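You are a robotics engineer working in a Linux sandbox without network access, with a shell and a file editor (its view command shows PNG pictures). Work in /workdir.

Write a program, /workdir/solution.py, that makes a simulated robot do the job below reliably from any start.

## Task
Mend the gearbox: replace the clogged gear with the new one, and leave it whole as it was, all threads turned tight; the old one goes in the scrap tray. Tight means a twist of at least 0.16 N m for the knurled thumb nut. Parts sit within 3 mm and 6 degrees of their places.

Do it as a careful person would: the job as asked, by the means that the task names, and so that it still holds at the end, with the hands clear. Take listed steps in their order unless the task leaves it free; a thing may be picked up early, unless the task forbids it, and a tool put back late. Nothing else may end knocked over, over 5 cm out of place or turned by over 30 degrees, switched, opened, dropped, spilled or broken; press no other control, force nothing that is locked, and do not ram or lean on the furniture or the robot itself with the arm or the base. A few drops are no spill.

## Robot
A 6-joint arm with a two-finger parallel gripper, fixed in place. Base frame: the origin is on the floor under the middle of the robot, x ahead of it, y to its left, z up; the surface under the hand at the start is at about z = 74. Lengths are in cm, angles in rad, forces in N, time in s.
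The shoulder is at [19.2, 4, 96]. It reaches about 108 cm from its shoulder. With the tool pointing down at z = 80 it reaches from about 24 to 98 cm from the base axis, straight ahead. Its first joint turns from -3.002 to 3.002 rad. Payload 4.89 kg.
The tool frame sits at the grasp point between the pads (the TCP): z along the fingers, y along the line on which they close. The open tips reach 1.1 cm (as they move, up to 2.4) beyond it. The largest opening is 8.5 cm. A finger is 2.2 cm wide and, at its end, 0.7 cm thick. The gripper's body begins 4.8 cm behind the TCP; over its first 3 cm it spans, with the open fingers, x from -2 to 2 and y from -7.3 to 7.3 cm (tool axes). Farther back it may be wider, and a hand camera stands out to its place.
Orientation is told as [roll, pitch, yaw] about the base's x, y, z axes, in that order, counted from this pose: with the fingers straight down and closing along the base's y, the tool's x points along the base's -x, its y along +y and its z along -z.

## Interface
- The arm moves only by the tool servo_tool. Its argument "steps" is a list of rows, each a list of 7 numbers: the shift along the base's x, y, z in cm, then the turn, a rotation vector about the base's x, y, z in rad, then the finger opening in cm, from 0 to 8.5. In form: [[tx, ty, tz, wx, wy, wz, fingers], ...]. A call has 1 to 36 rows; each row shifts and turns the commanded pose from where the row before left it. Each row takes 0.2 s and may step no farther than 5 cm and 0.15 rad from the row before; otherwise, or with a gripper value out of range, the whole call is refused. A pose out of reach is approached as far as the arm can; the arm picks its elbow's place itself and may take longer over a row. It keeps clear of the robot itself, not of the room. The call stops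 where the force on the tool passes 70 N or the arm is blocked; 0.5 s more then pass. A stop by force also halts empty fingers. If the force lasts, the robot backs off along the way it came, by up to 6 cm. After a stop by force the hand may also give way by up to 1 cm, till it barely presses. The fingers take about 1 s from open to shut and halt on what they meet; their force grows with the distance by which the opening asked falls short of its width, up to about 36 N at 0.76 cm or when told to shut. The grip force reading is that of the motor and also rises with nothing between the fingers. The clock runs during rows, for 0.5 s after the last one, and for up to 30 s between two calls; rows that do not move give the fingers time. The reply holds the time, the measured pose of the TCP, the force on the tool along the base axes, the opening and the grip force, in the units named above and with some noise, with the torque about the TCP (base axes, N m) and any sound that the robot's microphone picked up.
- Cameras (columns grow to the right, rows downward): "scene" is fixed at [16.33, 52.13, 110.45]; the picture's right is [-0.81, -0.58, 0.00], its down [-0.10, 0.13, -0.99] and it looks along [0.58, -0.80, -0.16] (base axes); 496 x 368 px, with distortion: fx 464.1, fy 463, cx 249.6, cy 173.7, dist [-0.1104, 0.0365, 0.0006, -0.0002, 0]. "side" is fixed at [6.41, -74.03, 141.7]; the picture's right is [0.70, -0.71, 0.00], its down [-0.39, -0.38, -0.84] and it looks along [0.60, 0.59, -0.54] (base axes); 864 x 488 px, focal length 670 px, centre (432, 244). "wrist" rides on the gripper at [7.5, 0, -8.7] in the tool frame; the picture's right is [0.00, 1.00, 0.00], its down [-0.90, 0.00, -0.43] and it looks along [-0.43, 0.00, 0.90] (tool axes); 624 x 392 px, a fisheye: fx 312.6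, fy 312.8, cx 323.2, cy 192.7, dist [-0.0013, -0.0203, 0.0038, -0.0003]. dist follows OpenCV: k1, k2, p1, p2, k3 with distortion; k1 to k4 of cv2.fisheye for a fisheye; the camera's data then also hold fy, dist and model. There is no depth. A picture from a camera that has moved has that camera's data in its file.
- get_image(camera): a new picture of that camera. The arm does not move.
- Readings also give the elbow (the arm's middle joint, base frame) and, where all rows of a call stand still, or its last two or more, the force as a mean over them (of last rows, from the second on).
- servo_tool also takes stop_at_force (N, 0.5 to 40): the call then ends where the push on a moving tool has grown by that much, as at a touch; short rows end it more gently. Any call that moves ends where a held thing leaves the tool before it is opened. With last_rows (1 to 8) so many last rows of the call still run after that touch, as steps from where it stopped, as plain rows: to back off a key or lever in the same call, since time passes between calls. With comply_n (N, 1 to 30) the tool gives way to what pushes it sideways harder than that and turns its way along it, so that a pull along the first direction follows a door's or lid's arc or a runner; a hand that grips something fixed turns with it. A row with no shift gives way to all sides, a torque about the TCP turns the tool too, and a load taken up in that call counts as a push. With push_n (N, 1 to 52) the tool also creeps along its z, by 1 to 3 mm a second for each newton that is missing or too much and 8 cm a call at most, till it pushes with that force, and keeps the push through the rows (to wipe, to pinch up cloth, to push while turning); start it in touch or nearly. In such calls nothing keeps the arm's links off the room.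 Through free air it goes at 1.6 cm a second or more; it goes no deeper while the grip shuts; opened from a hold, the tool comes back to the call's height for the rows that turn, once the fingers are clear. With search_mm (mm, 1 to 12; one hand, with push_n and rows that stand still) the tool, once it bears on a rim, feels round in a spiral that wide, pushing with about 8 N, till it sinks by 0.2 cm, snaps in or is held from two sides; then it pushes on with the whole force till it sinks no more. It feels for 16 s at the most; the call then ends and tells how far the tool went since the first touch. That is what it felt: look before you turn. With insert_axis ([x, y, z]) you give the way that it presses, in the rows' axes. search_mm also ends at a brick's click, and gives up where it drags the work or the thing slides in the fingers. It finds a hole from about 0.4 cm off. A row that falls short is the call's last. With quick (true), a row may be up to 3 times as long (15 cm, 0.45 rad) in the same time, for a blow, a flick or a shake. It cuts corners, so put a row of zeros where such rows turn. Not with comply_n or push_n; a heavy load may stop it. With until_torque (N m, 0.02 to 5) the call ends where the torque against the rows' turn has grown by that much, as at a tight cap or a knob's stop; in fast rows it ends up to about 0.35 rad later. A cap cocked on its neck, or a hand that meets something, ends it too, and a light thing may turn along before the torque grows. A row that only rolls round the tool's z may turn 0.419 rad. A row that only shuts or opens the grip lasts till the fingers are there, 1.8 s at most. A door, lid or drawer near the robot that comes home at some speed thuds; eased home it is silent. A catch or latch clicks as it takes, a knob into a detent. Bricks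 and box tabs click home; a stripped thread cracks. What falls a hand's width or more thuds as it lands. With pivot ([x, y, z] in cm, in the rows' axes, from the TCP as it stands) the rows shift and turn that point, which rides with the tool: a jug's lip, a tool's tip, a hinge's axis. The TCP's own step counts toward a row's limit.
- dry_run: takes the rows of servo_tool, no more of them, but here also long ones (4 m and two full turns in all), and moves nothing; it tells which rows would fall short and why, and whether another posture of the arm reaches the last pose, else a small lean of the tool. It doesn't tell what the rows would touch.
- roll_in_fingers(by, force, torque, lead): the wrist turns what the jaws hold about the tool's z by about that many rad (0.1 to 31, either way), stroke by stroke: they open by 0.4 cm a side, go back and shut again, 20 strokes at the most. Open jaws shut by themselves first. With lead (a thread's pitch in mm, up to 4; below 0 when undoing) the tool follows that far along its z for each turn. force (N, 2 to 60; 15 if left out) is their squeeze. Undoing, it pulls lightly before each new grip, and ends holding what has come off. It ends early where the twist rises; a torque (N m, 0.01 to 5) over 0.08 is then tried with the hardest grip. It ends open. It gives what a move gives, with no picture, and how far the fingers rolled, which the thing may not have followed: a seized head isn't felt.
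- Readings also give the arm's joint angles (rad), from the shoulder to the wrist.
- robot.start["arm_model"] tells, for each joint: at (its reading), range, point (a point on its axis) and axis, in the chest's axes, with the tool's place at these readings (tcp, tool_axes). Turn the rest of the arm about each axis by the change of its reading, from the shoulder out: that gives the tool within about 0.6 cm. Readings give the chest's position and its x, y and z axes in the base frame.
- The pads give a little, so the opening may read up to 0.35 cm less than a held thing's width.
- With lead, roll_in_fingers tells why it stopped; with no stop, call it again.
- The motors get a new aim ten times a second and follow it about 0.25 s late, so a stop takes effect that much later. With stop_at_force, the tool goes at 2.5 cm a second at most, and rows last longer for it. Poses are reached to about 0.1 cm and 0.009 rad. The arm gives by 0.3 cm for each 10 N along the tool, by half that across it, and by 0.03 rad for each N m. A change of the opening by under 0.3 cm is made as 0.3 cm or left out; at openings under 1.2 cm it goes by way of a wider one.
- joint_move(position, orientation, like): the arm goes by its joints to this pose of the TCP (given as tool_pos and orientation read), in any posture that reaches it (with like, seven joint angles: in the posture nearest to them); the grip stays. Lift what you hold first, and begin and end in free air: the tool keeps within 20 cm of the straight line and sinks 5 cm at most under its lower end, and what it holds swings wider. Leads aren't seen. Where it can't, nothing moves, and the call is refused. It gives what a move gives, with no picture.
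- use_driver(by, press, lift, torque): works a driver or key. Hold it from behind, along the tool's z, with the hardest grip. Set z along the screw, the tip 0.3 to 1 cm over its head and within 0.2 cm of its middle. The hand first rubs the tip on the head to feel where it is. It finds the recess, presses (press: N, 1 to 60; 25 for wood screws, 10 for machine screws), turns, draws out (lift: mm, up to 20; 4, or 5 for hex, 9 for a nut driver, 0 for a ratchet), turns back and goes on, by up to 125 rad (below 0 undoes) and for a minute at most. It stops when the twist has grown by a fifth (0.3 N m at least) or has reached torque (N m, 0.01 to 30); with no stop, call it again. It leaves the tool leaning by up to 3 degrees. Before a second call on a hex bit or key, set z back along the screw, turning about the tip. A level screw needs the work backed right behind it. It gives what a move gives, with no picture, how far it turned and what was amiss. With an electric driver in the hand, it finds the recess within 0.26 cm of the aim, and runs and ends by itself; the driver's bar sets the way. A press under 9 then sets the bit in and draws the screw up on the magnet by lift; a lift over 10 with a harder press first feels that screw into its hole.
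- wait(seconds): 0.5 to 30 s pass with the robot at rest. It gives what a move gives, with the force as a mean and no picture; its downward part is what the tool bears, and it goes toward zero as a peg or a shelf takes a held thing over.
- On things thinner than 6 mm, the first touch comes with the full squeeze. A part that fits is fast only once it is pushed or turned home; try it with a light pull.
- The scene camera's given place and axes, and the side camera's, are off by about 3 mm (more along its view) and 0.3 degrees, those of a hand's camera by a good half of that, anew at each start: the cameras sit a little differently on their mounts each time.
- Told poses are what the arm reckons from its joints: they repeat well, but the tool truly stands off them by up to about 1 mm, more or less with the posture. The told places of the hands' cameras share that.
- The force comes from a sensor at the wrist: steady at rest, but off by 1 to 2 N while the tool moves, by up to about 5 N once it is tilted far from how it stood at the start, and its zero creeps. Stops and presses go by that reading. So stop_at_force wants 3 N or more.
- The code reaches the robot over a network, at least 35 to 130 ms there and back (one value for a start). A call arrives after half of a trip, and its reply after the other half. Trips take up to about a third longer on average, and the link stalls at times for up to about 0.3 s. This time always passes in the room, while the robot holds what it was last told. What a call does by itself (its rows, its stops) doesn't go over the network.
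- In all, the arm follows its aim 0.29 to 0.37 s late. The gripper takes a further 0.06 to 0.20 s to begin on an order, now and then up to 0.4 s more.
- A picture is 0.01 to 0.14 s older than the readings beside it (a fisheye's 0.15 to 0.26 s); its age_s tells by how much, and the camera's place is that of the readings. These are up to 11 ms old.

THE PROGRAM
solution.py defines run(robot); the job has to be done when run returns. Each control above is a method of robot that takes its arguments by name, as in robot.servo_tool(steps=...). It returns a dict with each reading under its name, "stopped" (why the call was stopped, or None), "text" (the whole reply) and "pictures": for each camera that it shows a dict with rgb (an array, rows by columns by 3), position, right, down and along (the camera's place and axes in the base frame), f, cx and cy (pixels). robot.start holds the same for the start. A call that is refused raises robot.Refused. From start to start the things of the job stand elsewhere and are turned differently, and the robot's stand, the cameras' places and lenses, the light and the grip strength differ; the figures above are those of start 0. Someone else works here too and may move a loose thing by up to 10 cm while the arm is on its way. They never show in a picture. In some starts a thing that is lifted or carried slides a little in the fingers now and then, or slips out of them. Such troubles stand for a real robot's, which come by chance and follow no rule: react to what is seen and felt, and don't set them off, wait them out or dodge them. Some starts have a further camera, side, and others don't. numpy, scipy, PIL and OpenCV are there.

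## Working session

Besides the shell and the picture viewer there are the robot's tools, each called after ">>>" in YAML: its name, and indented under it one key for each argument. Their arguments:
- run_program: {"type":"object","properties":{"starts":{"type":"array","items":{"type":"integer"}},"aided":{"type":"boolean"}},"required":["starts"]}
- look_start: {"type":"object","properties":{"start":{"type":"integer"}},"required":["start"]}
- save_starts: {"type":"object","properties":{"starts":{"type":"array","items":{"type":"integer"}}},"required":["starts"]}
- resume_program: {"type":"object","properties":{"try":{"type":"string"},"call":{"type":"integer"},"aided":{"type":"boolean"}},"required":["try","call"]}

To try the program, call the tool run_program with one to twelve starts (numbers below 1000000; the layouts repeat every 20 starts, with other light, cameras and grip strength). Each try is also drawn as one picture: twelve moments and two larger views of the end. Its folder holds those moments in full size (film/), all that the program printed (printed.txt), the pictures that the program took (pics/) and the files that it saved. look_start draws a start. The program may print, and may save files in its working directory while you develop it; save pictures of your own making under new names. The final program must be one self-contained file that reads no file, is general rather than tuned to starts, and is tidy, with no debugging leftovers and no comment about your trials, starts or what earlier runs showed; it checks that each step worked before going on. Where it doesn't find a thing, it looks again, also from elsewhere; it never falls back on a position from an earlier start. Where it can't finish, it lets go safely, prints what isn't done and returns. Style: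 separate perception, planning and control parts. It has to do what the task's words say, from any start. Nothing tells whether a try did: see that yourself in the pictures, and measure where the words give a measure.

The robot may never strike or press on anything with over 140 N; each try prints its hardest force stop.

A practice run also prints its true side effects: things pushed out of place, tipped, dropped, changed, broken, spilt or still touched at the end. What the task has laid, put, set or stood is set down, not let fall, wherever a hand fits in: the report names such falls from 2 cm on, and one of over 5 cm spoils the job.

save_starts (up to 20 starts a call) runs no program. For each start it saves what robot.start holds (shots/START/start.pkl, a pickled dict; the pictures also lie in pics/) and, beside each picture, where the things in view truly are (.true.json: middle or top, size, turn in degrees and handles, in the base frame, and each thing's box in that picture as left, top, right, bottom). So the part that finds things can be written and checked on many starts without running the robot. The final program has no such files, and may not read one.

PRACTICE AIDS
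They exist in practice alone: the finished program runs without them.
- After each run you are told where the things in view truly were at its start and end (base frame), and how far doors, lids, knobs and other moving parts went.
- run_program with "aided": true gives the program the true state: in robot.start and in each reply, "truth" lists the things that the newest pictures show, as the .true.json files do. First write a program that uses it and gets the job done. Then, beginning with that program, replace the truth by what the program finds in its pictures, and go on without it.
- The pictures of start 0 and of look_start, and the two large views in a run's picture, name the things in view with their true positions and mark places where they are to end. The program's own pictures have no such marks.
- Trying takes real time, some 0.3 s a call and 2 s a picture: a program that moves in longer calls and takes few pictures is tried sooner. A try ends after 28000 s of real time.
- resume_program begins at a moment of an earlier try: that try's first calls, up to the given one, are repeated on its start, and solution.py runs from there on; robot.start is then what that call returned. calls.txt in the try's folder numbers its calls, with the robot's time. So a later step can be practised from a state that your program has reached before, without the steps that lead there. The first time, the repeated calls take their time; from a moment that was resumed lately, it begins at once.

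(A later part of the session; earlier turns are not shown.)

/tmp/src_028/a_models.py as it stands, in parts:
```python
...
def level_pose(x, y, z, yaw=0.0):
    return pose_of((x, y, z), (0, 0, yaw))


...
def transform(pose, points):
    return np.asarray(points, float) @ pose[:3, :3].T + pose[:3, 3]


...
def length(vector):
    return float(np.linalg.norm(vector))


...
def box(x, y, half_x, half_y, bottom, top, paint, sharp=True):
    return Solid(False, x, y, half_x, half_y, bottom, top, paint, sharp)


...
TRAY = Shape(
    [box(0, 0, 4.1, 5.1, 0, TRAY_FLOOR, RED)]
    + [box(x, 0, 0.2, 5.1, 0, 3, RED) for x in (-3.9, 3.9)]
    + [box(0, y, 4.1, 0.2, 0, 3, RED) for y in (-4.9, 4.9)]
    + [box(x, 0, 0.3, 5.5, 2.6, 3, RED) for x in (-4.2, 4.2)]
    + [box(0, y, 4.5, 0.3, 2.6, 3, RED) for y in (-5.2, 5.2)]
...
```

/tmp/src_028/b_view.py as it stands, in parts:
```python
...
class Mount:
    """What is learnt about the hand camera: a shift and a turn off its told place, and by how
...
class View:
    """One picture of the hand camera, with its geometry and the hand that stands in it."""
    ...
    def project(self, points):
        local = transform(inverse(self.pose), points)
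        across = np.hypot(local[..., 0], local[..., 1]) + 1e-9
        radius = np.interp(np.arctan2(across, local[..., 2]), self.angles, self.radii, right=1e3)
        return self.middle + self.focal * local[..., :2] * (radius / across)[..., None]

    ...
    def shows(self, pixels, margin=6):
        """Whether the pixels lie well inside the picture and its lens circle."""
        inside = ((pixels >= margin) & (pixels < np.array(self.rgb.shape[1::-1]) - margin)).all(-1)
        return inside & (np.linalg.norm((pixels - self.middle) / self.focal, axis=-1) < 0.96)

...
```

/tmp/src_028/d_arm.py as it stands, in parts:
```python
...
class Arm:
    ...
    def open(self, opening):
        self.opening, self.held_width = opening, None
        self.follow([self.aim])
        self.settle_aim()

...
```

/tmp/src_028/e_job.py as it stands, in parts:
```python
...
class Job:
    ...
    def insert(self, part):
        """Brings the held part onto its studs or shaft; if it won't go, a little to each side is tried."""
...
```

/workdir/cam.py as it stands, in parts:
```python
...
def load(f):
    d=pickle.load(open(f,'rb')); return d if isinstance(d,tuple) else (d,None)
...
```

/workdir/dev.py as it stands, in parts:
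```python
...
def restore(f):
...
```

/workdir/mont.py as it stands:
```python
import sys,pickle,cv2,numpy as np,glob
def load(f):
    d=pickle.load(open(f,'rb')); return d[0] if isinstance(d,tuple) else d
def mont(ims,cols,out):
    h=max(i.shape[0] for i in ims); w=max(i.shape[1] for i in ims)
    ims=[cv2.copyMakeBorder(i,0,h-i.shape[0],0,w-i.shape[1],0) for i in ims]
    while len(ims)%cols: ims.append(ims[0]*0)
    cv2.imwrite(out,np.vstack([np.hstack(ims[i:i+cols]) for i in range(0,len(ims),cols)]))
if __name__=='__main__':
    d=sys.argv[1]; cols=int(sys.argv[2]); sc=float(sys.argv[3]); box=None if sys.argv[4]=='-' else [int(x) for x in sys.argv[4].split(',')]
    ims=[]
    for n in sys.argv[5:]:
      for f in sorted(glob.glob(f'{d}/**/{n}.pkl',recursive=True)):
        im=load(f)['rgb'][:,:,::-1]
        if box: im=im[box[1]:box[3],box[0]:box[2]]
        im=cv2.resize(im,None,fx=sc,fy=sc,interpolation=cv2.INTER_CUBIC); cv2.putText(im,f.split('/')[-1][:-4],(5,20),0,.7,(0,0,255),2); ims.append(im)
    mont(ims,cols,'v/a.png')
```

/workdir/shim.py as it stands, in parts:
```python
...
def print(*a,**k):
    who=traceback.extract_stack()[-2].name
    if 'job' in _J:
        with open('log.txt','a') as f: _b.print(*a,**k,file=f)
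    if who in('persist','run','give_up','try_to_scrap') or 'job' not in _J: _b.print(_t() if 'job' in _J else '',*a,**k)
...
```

```bash
cd /workdir && sed -n 290,560p src/e_job.py; cat shim.py; cat build.sh; cat fitmodel.py; cat dev.py
```

```text
            for angle in (0.2, -0.4, 0.2):
                self.arm.spin(angle)
        view = self.lookout.look()
        for under in [other for other in scene.parts if other.mounted][-2:]:
            seen = self.lookout.on_seat(view, under, (0, rise))
            if convincing(seen) and (seen.pose - scene.seat_of(under))[2, 3] > 0.6 * rise:
                part.mounted = True
                self.put_back(f"the {under.name} came up with it")

    def take_off(self, part):
        scene, kind = self.scene, part.kind
        self.close_on(part, usual_grasp(kind, scene.seat_of(part), kind.seat_yaw))
        if kind is NUT_KIND:
            self.unscrew()
        else:
            self.separate(part)
        part.mounted = True
        self.lift(scene.level + kind.entry + kind.height + 0.6)
        part.mounted = False

    def take(self, part, grasp):
        """Grips a loose part and lifts it; one that lies on the gearbox is lifted over the studs."""
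        scene = self.scene
        self.close_on(part, grasp)
        on_gearbox = length((part.middle - scene.frame[:3, 3])[:2]) < 9
        rise = scene.level + STUD_TOP + 0.6 - bottom_of(part.at(part.pose)) if on_gearbox else 0
        self.lift(self.arm.height + max(rise, 1.0))
        part.pose = None

    def take_by_plan(self, part, plans):
        """Takes a loose part by the best of the plans, or else just as it lies; gives its next attitude."""
        as_it_lies = [(cost, grasp, part.pose) for cost, grasp in free_grasps(self.scene, part)]
        for options in (plans, as_it_lies):
            for grasp, attitude in reachable(self.scene, part, options):
                self.take(part, grasp)
                return attitude
        self.drag_free(part)
        raise Setback("it had to be drawn into the open first")

    def drag_free(self, part):
        """Draws a part away from its neighbours with the fingertips."""
        arm, plan = self.arm, plan_drag(self.scene, part)
        if plan is None:
            raise Failure(f"the fingers can't get at the {part.name}")
        tool, shift = plan
        arm.opening = 0.0
        self.travel(raised(tool, 3))
        if arm.feel(tool[2, 3] - 0.8, 4):
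            arm.follow([raised(arm.aim, -0.25)] * 3)
            arm.follow([shifted(arm.aim, share * shift) for share in np.linspace(0.05, 1, 20)], stop_at_force=30)
        arm.move(raised(arm.aim, 3))
        part.last_place, part.pose = part.middle + shift, None

    def turn_over(self, part):
        """Turns a part upright, or a step nearer to that, on a roomy spot of the table."""
        arm, scene = self.arm, self.scene
        attitude = self.take_by_plan(part, turnings(scene, part))
        if abs((attitude @ inverse(scene.grasp.grip))[2, 1]) < 0.02:
            scene.grasp = scene.grasp._replace(opening=OPEN)
        sideways = bearing_of(upright_tool(scene.frame[:3, 3])) + np.array([2, -2, 1, -1, 3, -3, 0]) * np.pi / 4
        self.set_down(plan_parking(scene, part, scene.grasp, attitude, sideways, distance=22))
        arm.move(arm.aim @ pose_of((0, 0, -4)), step=1.0)
        part.last_place, part.pose = part.middle, None

    def pick_up(self, part):
        """Takes a loose part in the usual grasp, after standing it upright if need be."""
        for _ in range(7):
            self.lookout.locate(part)
            grasp = plan_upright_grasp(self.scene, part) if part.upright else None
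            if grasp is not None:
                return self.take(part, grasp)
            self.turn_over(part)
        raise Failure(f"the {part.name} can't be stood upright")

    def set_down(self, tool):
        """Lowers the held part till it is felt to rest, near this pose of the hand, and lets go."""
        arm, part = self.arm, self.scene.held
        if tool is None:
            raise Failure("there is no free spot on the table")
        self.travel(raised(tool, 3.5))
        if not (arm.feel(tool[2, 3] + 0.8, 4, step=0.4) or arm.feel(tool[2, 3] - 2.0, 3.5)):
            raise Setback("nothing was felt under it")
        part.pose = part.placed = shifted(tool, (*(arm.pose - tool)[:2, 3], 0)) @ self.scene.grasp.grip
        self.let_go()

    def park(self):
        """Sets the held part on a free spot of the table, the same way up as it was taken."""
        scene, grasp = self.scene, self.scene.grasp
        self.set_down(plan_parking(scene, scene.held, grasp, grasp.tool @ grasp.grip, (0, -QUARTER, QUARTER)))

    def remove(self, part):
        if part.mounted:
            self.take_off(part)
        for _ in range(4):
            if self.scene.held:
                self.park()
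            self.lookout.locate(part)
            if self.scene.is_parked(part):
                return
            self.pick_up(part)
        raise Setback("it doesn't stay where it is set down")

    def try_to_scrap(self, part):
        """A clogged gear that has got lost doesn't hold up the repair; it is sought again at the end."""
        try:
            self.scrap(part)
        except Missing as trouble:
            if part.mounted or self.scene.held:
                raise
            print(f"For now, {trouble}.")

    def scrap(self, part):
        scene, locate = self.scene, self.lookout.locate
        if part.mounted:
            self.take_off(part)
        for _ in range(4):
            locate(scene.tray)
            if scene.held:
                tool = upright_tool(0 * UP, wrap(yaw_of(scene.tray.pose), HALF))
                floor = transform(scene.tray.pose, (0, 0, TRAY_FLOOR))
                self.set_down(resting(part.at(tool @ scene.grasp.grip), floor) @ inverse(scene.grasp.grip))
            else:
                locate(part)
                if scene.is_in_tray(part):
                    return
                self.take_by_plan(part, [])
        raise Setback("it isn't in the tray")

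    # ---- building up

    def press_home(self, tool):
        """Slides the held part down to its seat and tells whether it got there."""
        arm, part, home = self.arm, self.scene.held, tool[2, 3]
        entry = home + part.kind.entry - part.seat[2, 3]
        twists = [0.05, -0.1, 0.15, -0.125, 0.05] if part.kind is WHEEL_KIND else [0, 0]
        for attempt, twist in enumerate(twists + [None]):
            if not arm.feel(home - 0.6, 4 + min(2 * attempt, 6) * (twist == 0)):
                return False
            if arm.height < home + 0.22:
                return True
            if arm.height > entry - 0.45 or twist is None:
                return False
            if twist:
                arm.move(turned(raised(arm.aim, 0.35), twist * UP))
        return False

    def insert(self, part):
        """Brings the held part onto its studs or shaft; if it won't go, a little to each side is tried."""
        arm, kind = self.arm, part.kind
        tool = seated_tool(self.scene, part, self.scene.grasp.grip)
        above = raised(tool, kind.entry - part.seat[2, 3] + 1.2)
        for offset in spiral((0.15, 0.3)):
            self.travel(shifted(above, offset))
            if not self.lookout.in_fingers():
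                raise Setback("it has shifted in the fingers")
            if (self.start_thread if kind is NUT_KIND else self.press_home)(shifted(tool, offset)):
                part.mounted = True
                return
            arm.feel(above[2, 3], 15, step=0.4)
        raise Setback("it didn't go on")

    def fit(self, part):
        scene = self.scene
        if not part.mounted:
            if scene.held:
                self.park()
            self.pick_up(part)
            self.insert(part)
        elif part.kind is NUT_KIND:
            self.close_on(part, usual_grasp(part.kind, scene.seat_of(part), 0))
        if part.kind is NUT_KIND:
            self.tighten()
        self.let_go()
        self.check_seat(part)

    def check_seat(self, part):
        arm, scene = self.arm, self.scene
        arm.move(raised(arm.aim, scene.level + TRAVEL_HEIGHT - arm.aim[2, 3]))
        seen, seated = self.lookout.over_seat(part)
        if seen.edges < 0.5 or not seated:
            part.mounted, part.last_place = False, scene.seat_of(part)[:3, 3]
            raise Setback("it isn't seated")

    # ---- the threads

    def regrip(self, roll, height):
        """Takes the nut anew, with the wrist at this roll and the hand at this height."""
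        arm, part = self.arm, self.scene.held
        self.let_go()
        arm.spin(arm.roll - roll, np.array([*self.scene.seat_of(part)[:2, 3], height]) - arm.aim[:3, 3])
        arm.grip(self.scene.grasp.width)
        self.scene.held = part

    def follows_pull(self):
        """Pulls lightly at the nut and tells whether it came along."""
        arm = self.arm
        arm.settle_aim()
        before = arm.height
        arm.follow([raised(arm.aim, 0.15), raised(arm.aim, 0.3), raised(arm.aim, 0.3)])
        if arm.height > before + 0.15:
            return True
        arm.follow([raised(arm.aim, -0.3)])
        return False

    def unscrew(self):
        arm, seated = self.arm, self.scene.grasp.tool[2, 3]
        for stroke in range(14):
            self.regrip(arm.ROLL_LIMIT, seated + self.STROKE_RISE * min(stroke, 6))
            arm.spin(arm.roll + arm.ROLL_LIMIT, self.STROKE_RISE * UP)
            if self.follows_pull():
                return
        self.let_go()
        raise Setback("the nut doesn't come off")

    def start_thread(self, tool):
        """Sets the nut on its stud, gives it a turn and tells whether the thread has taken."""
        arm = self.arm
        arm.spin(arm.roll + arm.ROLL_LIMIT)
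        if not arm.feel(tool[2, 3] - 0.2, 4, step=0.1) or arm.height > tool[2, 3] + 1.2:
            return False
        arm.follow([raised(arm.aim, -0.12)])
        arm.spin(arm.roll - arm.ROLL_LIMIT, -self.STROKE_RISE * UP)
        return not self.follows_pull()

    def tighten(self):
        arm = self.arm
        seated = self.scene.seat_of(self.scene.held)[2, 3] + NUT_KIND.height
        for stroke in range(1, 14):
            self.regrip(-arm.ROLL_LIMIT, seated + self.STROKE_RISE * max(6 - stroke, 0))
            stopped = arm.spin(arm.roll - arm.ROLL_LIMIT, -self.STROKE_RISE * UP, until_torque=0.12)
            if stopped and self.draw_tight():
                return
        self.let_go()
        raise Setback("the nut doesn't get tight")

    def draw_tight(self):
        """Turns the nut on in small steps and tells whether its twist has become high enough.

        The highest readings count: the nut stays where they left it when the fingers slide on."""
        arm, twists = self.arm, [0.0]
        for step in range(10):
            if arm.roll >= arm.ROLL_LIMIT or (step == 5 and twists[-1] < 0.11):
                return False
            arm.spin(-0.15)
            twists = sorted([*twists, arm.twist])
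            if np.mean(twists[-2:]) >= self.AMPLY_TIGHT:
                return True
        return np.mean(twists[-3:]) >= self.TIGHT

    def give_up(self, reason):
        """Sets down what the hand holds, lifts the hand clear and tells what is left to do."""
        try:
            if self.scene.held and not self.scene.held.mounted:
                self.park()
            self.arm.open(min(OPEN, self.arm.width + SLACK))
            self.withdraw()
        except (Setback, Failure, self.arm.robot.Refused) as trouble:
            print(f"The hand couldn't be cleared: {trouble}.")
        print(f"Stopped: {reason}. Not done: {', '.join(title for title, _, _ in self.steps)}.")


def run(robot):
    job = Job(robot)
    try:
        job.do()
        print("The gearbox is mended.")
    except (Setback, Failure, robot.Refused) as reason:
        job.give_up(reason)


# ---- dev shim
import pickle, functools, time as _time, traceback
np.set_printoptions(precision=3,suppress=True,linewidth=170)
_J={}
import builtins as _b
def print(*a,**k):
    who=traceback.extract_stack()[-2].name
    if 'job' in _J:
        with open('log.txt','a') as f: _b.print(*a,**k,file=f)
    if who in('persist','run','give_up','try_to_scrap') or 'job' not in _J: _b.print(_t() if 'job' in _J else '',*a,**k)
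def _d(T): return f'{T[:3,3]} yaw {yaw_of(T):.3f} tilt {tilt_of(T):.3f}'
def _t(): return f"[{_J['job'].arm.reading['time']:.1f}]"
def _truth(name):
    key={'large gear':'reduction','fan bracket':'fan','first thumb nut':'nut','second thumb nut':'nut'}.get(name,name)
    return [(t.get('centre',t.get('top')),t.get('yaw'),t.get('tilt')) for t in _J.get('truth',[]) if key in t['name']]
def _wrap(cls,name,after=None,before=None):
    f=getattr(cls,name)
    @functools.wraps(f)
    def g(self,*a,**k):
        if before: before(self,*a,**k)
        r=f(self,*a,**k)
        if after: after(self,r,*a,**k)
        return r
    setattr(cls,name,g)
def _state(j):
    s=j.scene
    return dict(time=j.arm.reading['time'],width=j.arm.width,tool=j.arm.pose,aim=j.arm.aim,opening=j.arm.opening,held_width=j.arm.held_width,mount=j.lookout.mount.error.copy(),frame=s.frame,level=s.level,truth=_J.get('truth',[]),
        held=s.held and s.held.name,grasp=s.grasp and tuple(s.grasp),bare=np.packbits(s.map.bare),ever=np.packbits(s.map.ever_bare),parts={q.name:{k:v for k,v in vars(q).items() if k not in('kind','name','seat')} for q in s.parts},
        step=j.steps[0][0] if j.steps else 'end',left=len(j.steps),caller=[f.name for f in traceback.extract_stack()[-7:-2]])
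def _restore(j,st):
    s=j.scene; j.arm.aim,j.arm.opening,j.arm.held_width=st['aim'],st['opening'],st['held_width']; j.lookout.mount.error=st['mount']; s.frame,s.level=st['frame'],st['level']
    s.map.bare=np.unpackbits(st['bare'])[:s.map.bare.size].reshape(s.map.bare.shape).astype(bool)
    s.map.ever_bare=np.unpackbits(st['ever'])[:s.map.bare.size].reshape(s.map.bare.shape).astype(bool); s.map.skyline=s.map.bound_heights()
    for q in s.parts:
        vars(q).update(st['parts'][q.name])
        if q.name==st['held']: s.held=q
    s.grasp=st['grasp'] and Grasp(*st['grasp']); del j.steps[:len(j.steps)-st['left']]
def _picture(self):
    r=self.robot.get_image(camera='wrist'); _J['truth']=r.get('truth',[]); p=r['pictures']['wrist']; _J['n']=_J.get('n',0)+1
    st=_state(_J['job']); st['time']=r.get('time',st['time'])
    pickle.dump((p,st),open(f"p{_J['n']:03d}.pkl",'wb')); return p
Arm.picture=_picture
def _init(s,r,*a):
    _J.update(job=s)
    if 'RESUME' in globals(): _restore(s,RESUME)
    def logged(title,f):
        def g(part):
            _J['s']=_J.get('s',0)+1; pickle.dump((None,_state(s)),open(f"s{_J['s']:02d}.pkl",'wb')); print(_t(),f"== s{_J['s']:02d}",title); return f(part)
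        return g
    s.steps=[(t,logged(t,f),p) for t,f,p in s.steps][:globals().get('MAX_STEPS',99)]
_wrap(Job,'__init__',after=_init)
_wrap(Lookout,'measure_gearbox',after=lambda s,r,b:print(_t(),'gearbox',r,_d(s.scene.frame) if r else '',s.mount.error))
_wrap(Lookout,'adopt_level',after=lambda s,r,l:print(_t(),'felt',round(l,3),_d(s.scene.frame),s.mount.error))
_sg=sighting
def sighting(views,body,others,**k):
    r=_sg(views,body,others,**k); c=traceback.extract_stack()[-2].name
    if c in('confirm','in_fingers'): print(f"   p{_J['n']} {c}: d {middle_of(Body(body.shape,r.pose))-middle_of(body)} w {turn_between(body.pose,r.pose)} e {r.edges:.2f} c {r.colour:.2f}")
    return r
_sa=seen_anyhow
def seen_anyhow(views,kind,level,others,point):
    t=_time.time(); r=_sa(views,kind,level,others,point)
    print(f"   p{_J['n']} anyhow {len(views)} views at {point}:",r and f'{middle_of(Body(kind.shape,r.pose))} yaw {yaw_of(r.pose):.2f} tilt {tilt_of(r.pose):.2f} e {r.edges:.2f} c {r.colour:.2f}',f'cpu {_time.time()-t:.0f}'); return r
_wrap(Lookout,'leads',after=lambda s,r,v,p,*a:traceback.extract_stack()[-3].name=='locate' and print(f"   p{_J['n']} leads {p.name}:",np.round(r,1).tolist(),_truth(p.name)))
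_wrap(Job,'take_by_plan',after=lambda s,r,p,*a:print(_t(),'  free grasp',p.name,'w',s.scene.grasp.width,'lean',round(HALF-tilt_of(s.scene.grasp.tool),2),'heading',round(heading_of(s.scene.grasp.tool),2),'-> tilt',round(tilt_of(r),2),'lean',round(HALF-tilt_of(r@inverse(s.scene.grasp.grip)),2)))
_wrap(Lookout,'on_seat',after=lambda s,r,v,p,*a:print(f"   p{_J['n']} on_seat {p.name}: d {(r.pose-s.scene.seat_of(p))[:3,3]} w {turn_between(s.scene.seat_of(p),r.pose)} e {r.edges:.2f} c {r.colour:.2f}",_truth(p.name)))
_wrap(Lookout,'spot',after=lambda s,r,v,p,*a:print(f"   p{_J['n']} spot {p.name}:",r and f'{_d(r.pose)} e {r.edges:.2f} c {r.colour:.2f}'))
_wrap(Lookout,'locate',after=lambda s,r,p,*a:print(_t(),'located',p.name,middle_of(p.at(p.pose)),f'yaw {yaw_of(p.pose):.3f} tilt {tilt_of(p.pose):.2f}',_truth(p.name)))
_wrap(Lookout,'in_fingers',after=lambda s,r:print('   in hand, expected',middle_of(s.scene.held.at(s.arm.pose@s.scene.grasp.grip)),_truth(s.scene.held.name)))
_wrap(Arm,'grip',after=lambda s,r,w:traceback.extract_stack()[-3].name!='regrip' and print(_t(),'grip',s.width,s.reading['gripper_force'],'miss',(s.pose-s.aim)[:3,3]))
_wrap(Arm,'feel',after=lambda s,r,h,f,**k:r and print(_t(),f'  touch({f}) at',s.reading['tool_pos'],'left',round(s.height-h,2),s.reading['contact_force']))
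_wrap(Arm,'spin',after=lambda s,r,a,*x,**k:(r or abs(a+.15)<1e-9) and print(' tw',s.twist,'stop' if r else '',end=''))
_wrap(Job,'follows_pull',after=lambda s,r:(r or traceback.extract_stack()[-3].name!='unscrew') and print(_t(),'  pull',r,s.arm.height,s.arm.reading['contact_force']))
_wrap(Job,'note_drop',before=lambda s:print(_t(),'DROP',s.scene.held.name,'at',s.arm.reading['tool_pos'],s.arm.reading['stopped'],s.arm.reading['text'][-120:].replace('\n',' ')))
_follow=Arm.follow
def _inject(self,poses,**stops):
    j=_J.get('job'); cfg=globals().get('INJECT')
    if cfg and j.scene.held and not j.scene.held.mounted and not stops and length((poses[-1]-self.aim)[:3,3])>3 and len(poses)>3 and max(self.aim[2,3],poses[-1][2,3])>88:
        rng=_J.setdefault('rng',np.random.default_rng(int(np.asarray(self.robot.start['pictures']['wrist']['rgb']).sum())+cfg.get('seed',0)))
        name=j.scene.held.name; done=_J.setdefault('dropped',[])
        if done.count(name)<cfg.get('each',1) and len(done)<cfg.get('most',99) and rng.random()<cfg['p'].get(name.split()[-1] if 'gear'!=name.split()[-1] else name,0):
            done.append(name); k=int(rng.integers(1,len(poses)-1)); _follow(self,poses[:k])
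            axis=unit(np.r_[rng.normal(size=2),0])*(rng.random()<cfg.get('tilted',.6))*rng.uniform(.2,.7)*(self.aim[2,3]>91); base=self.aim
            _follow(self,[turned(base,axis*s) for s in np.linspace(.15,1,7)])
            self.opening=min(8.5,self.width+2); self.held_width=None
            _follow(self,[shifted(self.aim,(p-base)[:3,3]) for p in poses[k:k+3]]+[]); _follow(self,[self.aim]*3); _follow(self,[turned(self.aim,-axis*s) for s in np.linspace(.15,1,7)])
            raise Dropped('injected')
    return _follow(self,poses,**stops)
Arm.follow=_inject
#!/bin/sh
cd /workdir; cat src/*.py > solution.py
[ "$1" = final ] || cat shim.py >> solution.py
[ -n "$2" ] && cat $2 >> solution.py
python3 -m pyflakes solution.py 2>/dev/null; python3 -c "import solution" && wc -l solution.py
from dev import *
import time
P=dict(bx=6.05,by0=-4.85,by1=6.95,bz=.6,px=5.2,py0=-3.25,py1=5.35,pz0=5.3,sr=.25,st=10.85,
 gr=.9,gh=1.4,gb=.28,
 ux0=1.16,ux1=4.6,uy=1.4,uh=1.75,ue=.8,ur=1.45,uax=1.15,uay=-2.85,uat=1.5,ub=.32,ubc=.35,
 wr=.9,wh=1.8,wb=.28,wd=.6,
 cx=3.5,cy=2.55,ct=1.9,ch=2.15,cp0=3.6,cp1=4.6,cpy=1.3,ce=.8,cb=.32,
 fx=2.,fy=2.,fh=1.3,fs=.3,fsy=1.05,fe=1.1,fb=.33,
 nr=1.16,n0=1.3,nh=2.5,ns=.6,nb=.25)
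if os.path.exists('P.pkl'): P.update(pickle.load(open('P.pkl','rb'))[0])
def shapes(P):
    g=type('o',(),P)
    S={}
    S['frame']=Shape([box(0,(g.by0+g.by1)/2,g.bx,(g.by1-g.by0)/2,0,g.bz,STEEL),box(0,1.05,4.2,3.6,.6,5.2,STEEL,False),box(0,(g.py0+g.py1)/2,g.px,(g.py1-g.py0)/2,g.pz0,5.8,GREEN),cylinder(0,3.15,.8,7.2,8.3,BRASS,False),cylinder(0,0,.25,5.8,9.2,STEEL,False)]+[cylinder(x,0,g.sr,5.8,g.st,SILVER) for x in STUDS])
    S['new']=Shape([cylinder(0,0,g.gr,0,g.gh,BRASS)],[(0,0,g.gb)])
    S['guide']=Shape([box(s*(g.ux0+g.ux1)/2,0,(g.ux1-g.ux0)/2,g.uy,0,g.uh,ORANGE) for s in(-1,1)]+[cylinder(x,0,g.ue,0,g.uh,ORANGE) for x in STUDS]+[cylinder(0,0,g.ur,g.uat,g.uh,ORANGE),box(0,(g.uay-.55)/2,g.uax,(-g.uay-.55)/2,g.uat,g.uh,ORANGE)],[(-4.2,0,g.ub),(0,0,g.ubc),(4.2,0,g.ub)])
    S['big']=Shape([cylinder(0,0,2.4,0,g.wd,WHITE,False),cylinder(0,0,g.wr,g.wd,g.wh,WHITE)],[(0,0,g.wb)])
    S['cover']=Shape([box(0,0,g.cx,g.cy,g.ct,g.ch,GREEN),box(0,0,1.2,2.7,1.2,2.1,GREEN,False)]+[box(s*(g.cp0+g.cp1)/2,0,(g.cp1-g.cp0)/2,g.cpy,0,g.ch,GREEN) for s in(-1,1)]+[cylinder(x,0,g.ce,0,g.ch,GREEN) for x in STUDS],[(x,0,g.cb) for x in STUDS])
    S['fan']=Shape([box(0,0,g.fx,g.fy,g.fs,g.fh,BLACK),box(0,0,3.7,g.fsy,0,g.fs,BLACK)]+[cylinder(x,0,g.fe,0,g.fs,BLACK) for x in STUDS],[(x,0,g.fb) for x in STUDS])
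    S['nut']=Shape([cylinder(0,0,g.nr,g.n0,g.nh,SILVER),cylinder(0,0,g.ns,0,g.n0,SILVER)],[(0,0,g.nb)])
    return S
m=Mount()
F=lambda r,pat:[LV(f,m) for f in sorted(glob.glob(f'runs/{r:03d}_start0/{pat}.pkl'))]
# instances: name -> (shape, x,y,z,yaw, fixed to the frame)
I={'frame':['frame',63,-15,74,0],'guide':['guide',63,-15,79.8,0],'big':['big',63,-15,81.55,0],'cover':['cover',63,-15,81.55,0],'fan':['fan',63,-15,83.7,0],'n1':['nut',58.8,-15,84,0],'n2':['nut',67.2,-15,84,0],
 'guideT':['guide',63.03,1.95,74,0],'coverT':['cover',48.03,-1.02,74,0],'fanT':['fan',47.95,-11.9,74,0],'bigT':['big',48.05,8,74,0],'newT':['new',63.9,-30.5,74,0],'n2T':['nut',48,-22.03,74,0],'n1T':['nut',47.98,-28.02,74,0]}
if os.path.exists('P.pkl'):
    _,I,m.error,m.bloom=pickle.load(open('P.pkl','rb'))
sets=[(F(3,'top91*')+F(3,'y?')+F(3,'y?b')+F(4,'n0'),['frame','guide','big','cover','fan','n1','n2']),(F(6,'fan_[013]?'),['frame','guide','big','cover','fan']),(F(6,'cover_[013]?'),['frame','guide','big','cover']),
 (F(7,'big_*'),['frame','guide','big']),(F(8,'guide_*'),['frame','guide']),(F(9,'bare_*'),['frame']),(F(9,'guideT_*'),['guideT']),(F(7,'coverT_*'),['coverT','fanT']),(F(6,'fan_left')+F(6,'fan_put'),['fanT']),
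 (F(8,'bigT*')+F(8,'big_left')+F(8,'big_put'),['bigT']),(F(9,'new_*'),['newT']),(F(6,'n0put')+F(12,'nut1_at')[:0],['n2T','n1T'])]
def bodies(S,I,names): return [Body(S[I[n][0]],level_pose(*I[n][1:])) for n in names]
if __name__=='__main__':
  from scipy.spatial import cKDTree
  for it,reach in enumerate([5,3,2,2]):
    S=shapes(P); keys=list(P); inst=list(I)
    dS={k:shapes({**P,k:P[k]+1e-4}) for k in keys}
    rows=[];rhs=[];W=[]
    nP=len(keys); nI=len(inst)*3; N=nP+nI+7+2
    for vs,names in sets:
      for v in vs:
        B=bodies(S,I,names)
        for i,(b,n) in enumerate(zip(B,names)):
            c=visible_contour(v,b,B[:i]+B[i+1:])
            if len(c.points)<5: continue
            o,w,sg=nearest_edges(v,c,reach)
            J=np.zeros((len(o),N)); f=lambda pts,pose=b.pose:((v.project(transform(pose,pts))-c.pixels)*c.normals).sum(1)/1e-4
            eye=transform(inverse(b.pose),v.eye); e0=b.shape.outlines(eye)[:,:3]; idx=cKDTree(e0).query(c.points)[1]
            for j,k in enumerate(keys):
                s2=dS[k][I[n][0]]
                if np.array_equal(s2.low,b.shape.low) and np.array_equal(s2.high,b.shape.high) and np.array_equal(s2.bores,b.shape.bores): continue
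                e1=s2.outlines(eye)[:,:3]
                if len(e1)==len(e0): J[:,j]=f(e1[idx])
            for j,d in enumerate([(1e-4,0,0,0),(0,1e-4,0,0),(0,0,0,1e-4)]): J[:,nP+3*inst.index(n)+j]=f(c.points,level_pose(*(np.array(I[n][1:])+d)))
            for j in range(6):
                m.error[j]+=1e-4; J[:,nP+nI+j]=f(c.points); m.error[j]-=1e-4
            J[:,nP+nI+6]=-sg
            J[:,-2]=(c.normals[:,0]); J[:,-1]=c.normals[:,1]
            rows.append(J); rhs.append(o+sg*m.bloom); W.append(w)
    J=np.vstack(rows); r=np.concatenate(rhs); w0=np.concatenate(W); x=np.zeros(N)
    lam=np.full(N,1/.1**2*.3); lam[nP+nI+3:nP+nI+6]=1/.01**2; lam[-3:]=1; lam[-2:]=1e9
    for k in range(8):
        e=r-J@x; w=w0/(1+(e/(.6 if it else 1.5))**2); x=np.linalg.solve((J.T*w)@J+np.diag(lam),(J.T*w)@r)
    print(it,len(r),'med',np.median(np.abs(r)),np.median(np.abs(e)),'inl',np.mean(np.abs(e)<1))
    for j,k in enumerate(keys): P[k]+=x[j]
    for j,n in enumerate(inst): I[n][1]+=x[nP+3*j]; I[n][2]+=x[nP+3*j+1]; I[n][4]+=x[nP+3*j+2]
    m.error=m.error+x[nP+nI:nP+nI+6]; m.bloom+=x[nP+nI+6]
  print({k:round(float(v),3) for k,v in P.items()}); print({n:np.round(I[n][1:],3).tolist() for n in I}); print(m.error.round(4),m.bloom)
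  pickle.dump((P,I,m.error,m.bloom),open('P.pkl','wb'))
import pickle,glob,os,sys,time
for f in sorted(glob.glob('/workdir/src/[a-c]*.py')): exec(compile(open(f).read(),f,'exec'))
from mont import mont
np.set_printoptions(precision=3,suppress=True,linewidth=170)
CAM=np.eye(4); CAM[:3]=np.array([[0,1,0],[-.9023,0,-.4311],[-.4311,0,.9023],[7.5,0,-8.7]]).T
def PV(p,mount=None,w=8.5):
    v=View(p,mount or Mount(),None); v.hand=Body(hand_shape(w),v.told@inverse(CAM)); v.raw=np.asarray(p['rgb']); return v
def LV(f,mount=None,w=8.5):
    p,r=pickle.load(open(f,'rb')); v=PV(p,mount,w); v.reading=r; v.name=f; return v
def desc(T): return f'{T[:3,3]} yaw {yaw_of(T):.3f} tilt {tilt_of(T):.3f}'
def overlay(v,bodies,others=(),s=3,box=None,pad=15,size=None):
    im=cv2.resize(v.raw[:,:,::-1].astype(np.uint8),None,fx=s,fy=s,interpolation=cv2.INTER_CUBIC); allp=[]
    for i,b in enumerate(bodies):
        c=visible_contour(v,b,[x for j,x in enumerate(bodies) if j!=i]+list(others))
        allp.append(np.clip(v.project(transform(b.pose,b.shape.skeleton)),0,(623,391)))
        if not len(c.points): continue
        o,w,_=nearest_edges(v,c,2.5)
        for p,oo,ww in zip(c.pixels,o,w):
            cv2.circle(im,tuple(np.round(((p+.5)*s-.5)*4).astype(int)),5,(255,0,255) if abs(oo)<1.3 and ww>.15 else (0,255,255),-1,shift=2)
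    if box is None and allp:
        a=np.vstack(allp); box=[*np.maximum(a.min(0)-pad,0).astype(int),*(a.max(0)+pad).astype(int)]
    if box is not None: im=im[box[1]*s:box[3]*s,box[0]*s:box[2]*s]
    if size:
        sc=size/max(im.shape[:2]); im=cv2.resize(im,None,fx=sc,fy=sc)
    return np.ascontiguousarray(im)
def maskim(v):
    im=np.zeros(v.raw.shape,np.uint8)
    for p,c in [(TABLE,(255,220,200)),(SILVER,(150,150,150)),(BLACK,(60,60,60)),(GREEN,(0,160,0)),(CLOGGED,(40,60,120)),(BRASS,(0,220,220)),(ORANGE,(0,130,255)),(RED,(0,0,255))]: im[v.masks[p]]=c
    return im
def restore(f):
    p,st=pickle.load(open(f,'rb')); s=Scene(); s.frame,s.level=st['frame'],st['level']
    s.map.bare=np.unpackbits(st['bare'])[:s.map.bare.size].reshape(s.map.bare.shape).astype(bool)
    s.map.ever_bare=np.unpackbits(st['ever'])[:s.map.bare.size].reshape(s.map.bare.shape).astype(bool); s.map.skyline=s.map.bound_heights()
    for q in s.parts:
        vars(q).update(st['parts'][q.name])
        if q.name==st['held']: s.held=q
    s.grasp=st['grasp'] and Grasp(*st['grasp']); m=Mount(); m.error=st['mount']; v=None
    if p is not None:
        v=View(p,m,Body(hand_shape(round(st['width'],1)),st['tool']),[s.held.at(st['tool']@s.grasp.grip)] if s.held else []); v.raw=np.asarray(p['rgb'])
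    return s,v,st
def mapim(s,k=3):
    im=np.dstack([s.map.bare*200]*3).astype(np.uint8); im=cv2.resize(im,None,fx=k,fy=k,interpolation=cv2.INTER_NEAREST)
    for b in s.bodies():
        q=((transform(b.pose,b.shape.skeleton)[:,:2]-s.map.cells[0,0])/s.map.CELL*k+k/2).astype(int); im[q[:,0],q[:,1]]=(0,0,255)
    return np.ascontiguousarray(im[::-1,::-1])
```

```bash
cd /workdir && ls runs | tail -30 && cat t10.py && cat > /tmp/traypics.py <<'EOF'
import sys; sys.path.insert(0,'/workdir')
from dev import *
out=[]
for d in sorted(glob.glob('/workdir/runs/027_start10[0-5]')):
    for f in sorted(glob.glob(d+'/p*.pkl')):
        p,st=pickle.load(open(f,'rb'))
        if st['frame'] is None: continue
        T=level_pose(st['frame'][0,3]+6,st['frame'][1,3]-30,st['level'])
        v=View(p,Mount(),None)
        px=v.project(transform(T,TRAY.hull))
        if v.shows(px).all() and length(v.eye-T[:3,3])<45: print(f[-22:],st['step'],np.round(v.eye-T[:3,3],1),st['parts']['scrap tray']['pose'] is not None and np.round((st['parts']['scrap tray']['pose']-T)[:2,3],2))
EOF
python3 /tmp/traypics.py | head -70
```

```text
024_start27
024_start3
024_start30
024_start32
025_start16
026_start16
027_start100
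027_start101
027_start102
027_start103
027_start104
027_start105
027_start106
027_start107
027_start108
027_start109
027_start110
027_start111
028_start44
028_start45
028_start46
028_start47
028_start48
028_start49
028_start50
028_start51
028_start52
028_start53
028_start54
028_start55
"""upright search (spot) against truth on recorded pictures"""
from dev import *
import collections
from t9 import truth
res=collections.defaultdict(list); T=0
for f in sorted(glob.glob(f'runs/{sys.argv[1]}/p*.pkl'))[int(sys.argv[3])::int(sys.argv[2])]:
    s,v,st=restore(f)
    if s.frame is None or s.held or st['left']==15: continue
    for q in s.parts:
        if q.pose is None or not q.upright or q.name=='clogged gear': continue
        m=q.middle
        if length(m-v.eye)>(45 if q is s.tray else 32): continue
        o=s.bodies(without=q); px=v.project(transform(q.pose,q.kind.shape.hull))
        if not v.shows(px,10).all() or (v.cast(px,o)[2]>=0).mean()>.2: continue
        tr=[t for t,_ in truth(dict(truth=[t for t in st['truth'] if 'centre' in t]),q.name) if length(t-m)<.6]
        if not tr: continue
        L=sorted(suspects(v,q.kind.shape,q.kind.paint,o,s.level),key=lambda p:length(p-m))[:1]
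        t=time.time(); r=L and seen_on_table(v,q.kind.shape,q.kind.paint,attitudes([0],q.kind.symmetry),s.level,o,L[0]); T+=time.time()-t
        ok=bool(r) and length(middle_of(q.at(r.pose))-tr[0])<.45 and (q.kind.symmetry>2 or abs(wrap(yaw_of(r.pose)-yaw_of(q.pose),2*np.pi/q.kind.symmetry))<.06)
        res[q.name.split()[-1]+str(q.kind.symmetry)].append(ok)
        if not ok: print(f,q.name,len(L),r and (middle_of(q.at(r.pose))-tr[0],round(r.edges,2)))
print({k:f'{sum(v)}/{len(v)}' for k,v in res.items()},T)
/027_start100/p006.pkl find the things [-13.6  30.1  26.7] False
/027_start100/p018.pkl scrap the clogged gear [-7.2 -0.5 26.8] [ 0.3  -0.49]
/027_start100/p019.pkl scrap the clogged gear [-7.9  0.1 26.7] [-0.38  0.11]
/027_start100/p020.pkl scrap the clogged gear [-7.8 -0.  15.9] [-0.39  0.15]
/027_start100/p021.pkl fit the new gear [-12.6  14.5  15.4] [-0.39  0.15]
/027_start100/p026.pkl fit the filament guide [-13.5  30.   26.3] [-0.39  0.15]
/027_start100/p029.pkl fit the large gear [-13.5  30.   26.2] [-0.39  0.15]
/027_start100/p032.pkl fit the gear cover [-13.5  30.1  26.3] [-0.39  0.15]
/027_start100/p035.pkl fit the fan bracket [-13.5  30.   26.3] [-0.39  0.15]
/027_start100/p040.pkl fit the second thumb nut [-17.7  29.9  24.6] [-0.39  0.15]
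/027_start100/p041.pkl fit the second thumb nut [-17.8  30.   26.2] [-0.39  0.15]
/027_start100/p042.pkl see that the clogged gear is in the tray [-8.   0.  26.7] [-0.39  0.15]
/027_start100/p043.pkl see that the clogged gear is in the tray [-7.9 -0.  15.9] [-0.39  0.15]
/027_start101/p005.pkl find the things [-13.4  30.   26.7] False
/027_start101/p009.pkl take off the fan bracket [-18.5  14.6  15.4] [ 0.34 -0.56]
/027_start101/p017.pkl scrap the clogged gear [-7.2 -0.6 26.7] [ 0.34 -0.56]
/027_start101/p018.pkl scrap the clogged gear [-7.2 -0.9 26.7] [ 0.37 -0.94]
/027_start101/p019.pkl scrap the clogged gear [-7.2 -0.9 15.8] [ 0.12 -0.17]
/027_start101/p026.pkl fit the filament guide [-13.5  30.   26.3] [ 0.12 -0.17]
/027_start101/p029.pkl fit the large gear [-13.5  29.9  26.2] [ 0.12 -0.17]
/027_start101/p032.pkl fit the gear cover [-13.5  30.   26.3] [ 0.12 -0.17]
/027_start101/p033.pkl fit the fan bracket [-18.5  14.5  15.4] [ 0.12 -0.17]
/027_start101/p035.pkl fit the fan bracket [-13.5  30.   26.3] [ 0.12 -0.17]
/027_start101/p040.pkl fit the second thumb nut [-17.7  30.   24.5] [ 0.12 -0.17]
/027_start101/p041.pkl fit the second thumb nut [-17.7  30.1  26.3] [ 0.12 -0.17]
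/027_start101/p042.pkl see that the clogged gear is in the tray [-7.3 -0.1 26.8] [ 0.12 -0.17]
/027_start101/p043.pkl see that the clogged gear is in the tray [-7.1 -0.9 15.8] [-0.36 -0.01]
/027_start102/p005.pkl find the things [-13.6  30.   26.7] False
/027_start102/p006.pkl take off the second thumb nut [-20.1  16.5  16. ] [-0.43 -0.5 ]
/027_start102/p026.pkl scrap the clogged gear [-7.9 -0.5 26.8] [-0.43 -0.5 ]
/027_start102/p027.pkl scrap the clogged gear [-7.9 -0.4 26.8] [-0.35 -0.42]
/027_start102/p028.pkl scrap the clogged gear [-7.8 -0.5 15.9] [-0.37 -0.3 ]
/027_start102/p038.pkl fit the filament guide [-13.5  30.   26.2] [-0.37 -0.3 ]
/027_start102/p041.pkl fit the large gear [-13.4  29.9  26.2] [-0.37 -0.3 ]
/027_start102/p044.pkl fit the gear cover [-13.5  30.   26.2] [-0.37 -0.3 ]
/027_start102/p047.pkl fit the fan bracket [-13.5  30.1  26.2] [-0.37 -0.3 ]
/027_start102/p051.pkl fit the second thumb nut [-20.   16.5  15.9] [-0.37 -0.3 ]
/027_start102/p052.pkl fit the second thumb nut [-17.6  30.   26.3] [-0.37 -0.3 ]
/027_start102/p053.pkl fit the second thumb nut [-17.9  28.5  28.8] [-0.37 -0.3 ]
/027_start102/p061.pkl fit the second thumb nut [-17.7  30.   24.6] [-0.37 -0.3 ]
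/027_start102/p062.pkl fit the second thumb nut [-17.7  30.   26.3] [-0.37 -0.3 ]
/027_start102/p063.pkl see that the clogged gear is in the tray [-7.9 -0.3 26.7] [-0.37 -0.3 ]
/027_start102/p064.pkl see that the clogged gear is in the tray [-7.9 -0.5 15.8] [-0.33 -0.19]
/027_start103/p006.pkl find the things [-13.5  30.   26.7] False
/027_start103/p008.pkl take off the first thumb nut [-20.   16.4  16. ] [-0.39  1.11]
/027_start103/p018.pkl scrap the clogged gear [-7.9  1.1 26.8] [-0.39  1.11]
/027_start103/p019.pkl scrap the clogged gear [-7.9 -0.2 26.8] [-0.37 -0.13]
/027_start103/p020.pkl scrap the clogged gear [-7.9 -0.1 26.7] [-0.38 -0.11]
/027_start103/p021.pkl scrap the clogged gear [-7.8 -0.1 15.9] [-0.36 -0.13]
/027_start103/p022.pkl fit the new gear [-4.5  9.2 15.4] [-0.36 -0.13]
/027_start103/p027.pkl fit the filament guide [-13.5  29.9  26.2] [-0.36 -0.13]
/027_start103/p030.pkl fit the large gear [-13.5  30.   26.3] [-0.36 -0.13]
/027_start103/p033.pkl fit the gear cover [-13.5  30.   26.2] [-0.36 -0.13]
/027_start103/p036.pkl fit the fan bracket [-13.5  29.9  26.2] [-0.36 -0.13]
/027_start103/p037.pkl fit the first thumb nut [-19.9  16.5  16. ] [-0.36 -0.13]
/027_start103/p041.pkl fit the second thumb nut [-17.7  30.   24.6] [-0.36 -0.13]
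/027_start103/p042.pkl fit the second thumb nut [-17.8  29.9  26.3] [-0.36 -0.13]
/027_start103/p043.pkl see that the clogged gear is in the tray [-7.9 -0.2 26.7] [-0.36 -0.13]
/027_start103/p044.pkl see that the clogged gear is in the tray [-7.9 -0.2 15.8] [-0.35 -0.17]
/027_start104/p005.pkl find the things [-13.5  30.   26.8] False
/027_start104/p017.pkl scrap the clogged gear [-7.1 -0.5 26.8] [ 0.35 -0.51]
/027_start104/p018.pkl scrap the clogged gear [-7.6 -0.1 26.7] [-0.02 -0.1 ]
/027_start104/p019.pkl scrap the clogged gear [-7.5 -0.2 15.8] [-0.04 -0.12]
/027_start104/p025.pkl fit the filament guide [-13.5  30.   26.2] [-0.04 -0.12]
/027_start104/p028.pkl fit the large gear [-13.5  30.   26.2] [-0.04 -0.12]
/027_start104/p031.pkl fit the gear cover [-13.5  30.1  26.2] [-0.04 -0.12]
/027_start104/p034.pkl fit the fan bracket [-13.5  30.   26.3] [-0.04 -0.12]
/027_start104/p039.pkl fit the second thumb nut [-17.7  30.   24.5] [-0.04 -0.12]
/027_start104/p040.pkl fit the second thumb nut [-17.7  29.9  26.3] [-0.04 -0.12]
/027_start104/p041.pkl see that the clogged gear is in the tray [-7.6 -0.2 26.7] [-0.04 -0.12]
```

```bash
cd /workdir && cat mont.py && cat > /tmp/tv.py <<'EOF'
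import sys; sys.path.insert(0,'/workdir')
from dev import *
ims=[]
for f in ['027_start100/p019','027_start100/p021','027_start101/p009','027_start103/p022','027_start103/p008','027_start100/p020']:
    s,v,st=restore(f'/workdir/runs/{f}.pkl')
    T=level_pose(np.round(st['frame'][0,3])+6,np.round(st['frame'][1,3])-30,74)
    a=np.clip(v.project(transform(T,TRAY.hull)),0,(623,391)); box=[*np.maximum(a.min(0)-20,0).astype(int),*(a.max(0)+20).astype(int)]
    im=v.raw[box[1]:box[3],box[0]:box[2],::-1].astype(np.uint8); sc=620/max(im.shape[:2]); ims.append(cv2.resize(im,None,fx=sc,fy=sc,interpolation=cv2.INTER_CUBIC))
W=np.zeros((1240,1860,3),np.uint8)
for i,im in enumerate(ims): W[i//3*620:i//3*620+im.shape[0],i%3*620:i%3*620+im.shape[1]]=im
cv2.imwrite('/workdir/v/tray.png',W)
EOF
python3 /tmp/tv.py
```

```text
import sys,pickle,cv2,numpy as np,glob
def load(f):
    d=pickle.load(open(f,'rb')); return d[0] if isinstance(d,tuple) else d
def mont(ims,cols,out):
    h=max(i.shape[0] for i in ims); w=max(i.shape[1] for i in ims)
    ims=[cv2.copyMakeBorder(i,0,h-i.shape[0],0,w-i.shape[1],0) for i in ims]
    while len(ims)%cols: ims.append(ims[0]*0)
    cv2.imwrite(out,np.vstack([np.hstack(ims[i:i+cols]) for i in range(0,len(ims),cols)]))
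if __name__=='__main__':
    d=sys.argv[1]; cols=int(sys.argv[2]); sc=float(sys.argv[3]); box=None if sys.argv[4]=='-' else [int(x) for x in sys.argv[4].split(',')]
    ims=[]
    for n in sys.argv[5:]:
      for f in sorted(glob.glob(f'{d}/**/{n}.pkl',recursive=True)):
        im=load(f)['rgb'][:,:,::-1]
        if box: im=im[box[1]:box[3],box[0]:box[2]]
        im=cv2.resize(im,None,fx=sc,fy=sc,interpolation=cv2.INTER_CUBIC); cv2.putText(im,f.split('/')[-1][:-4],(5,20),0,.7,(0,0,255),2); ims.append(im)
    mont(ims,cols,'v/a.png')
```

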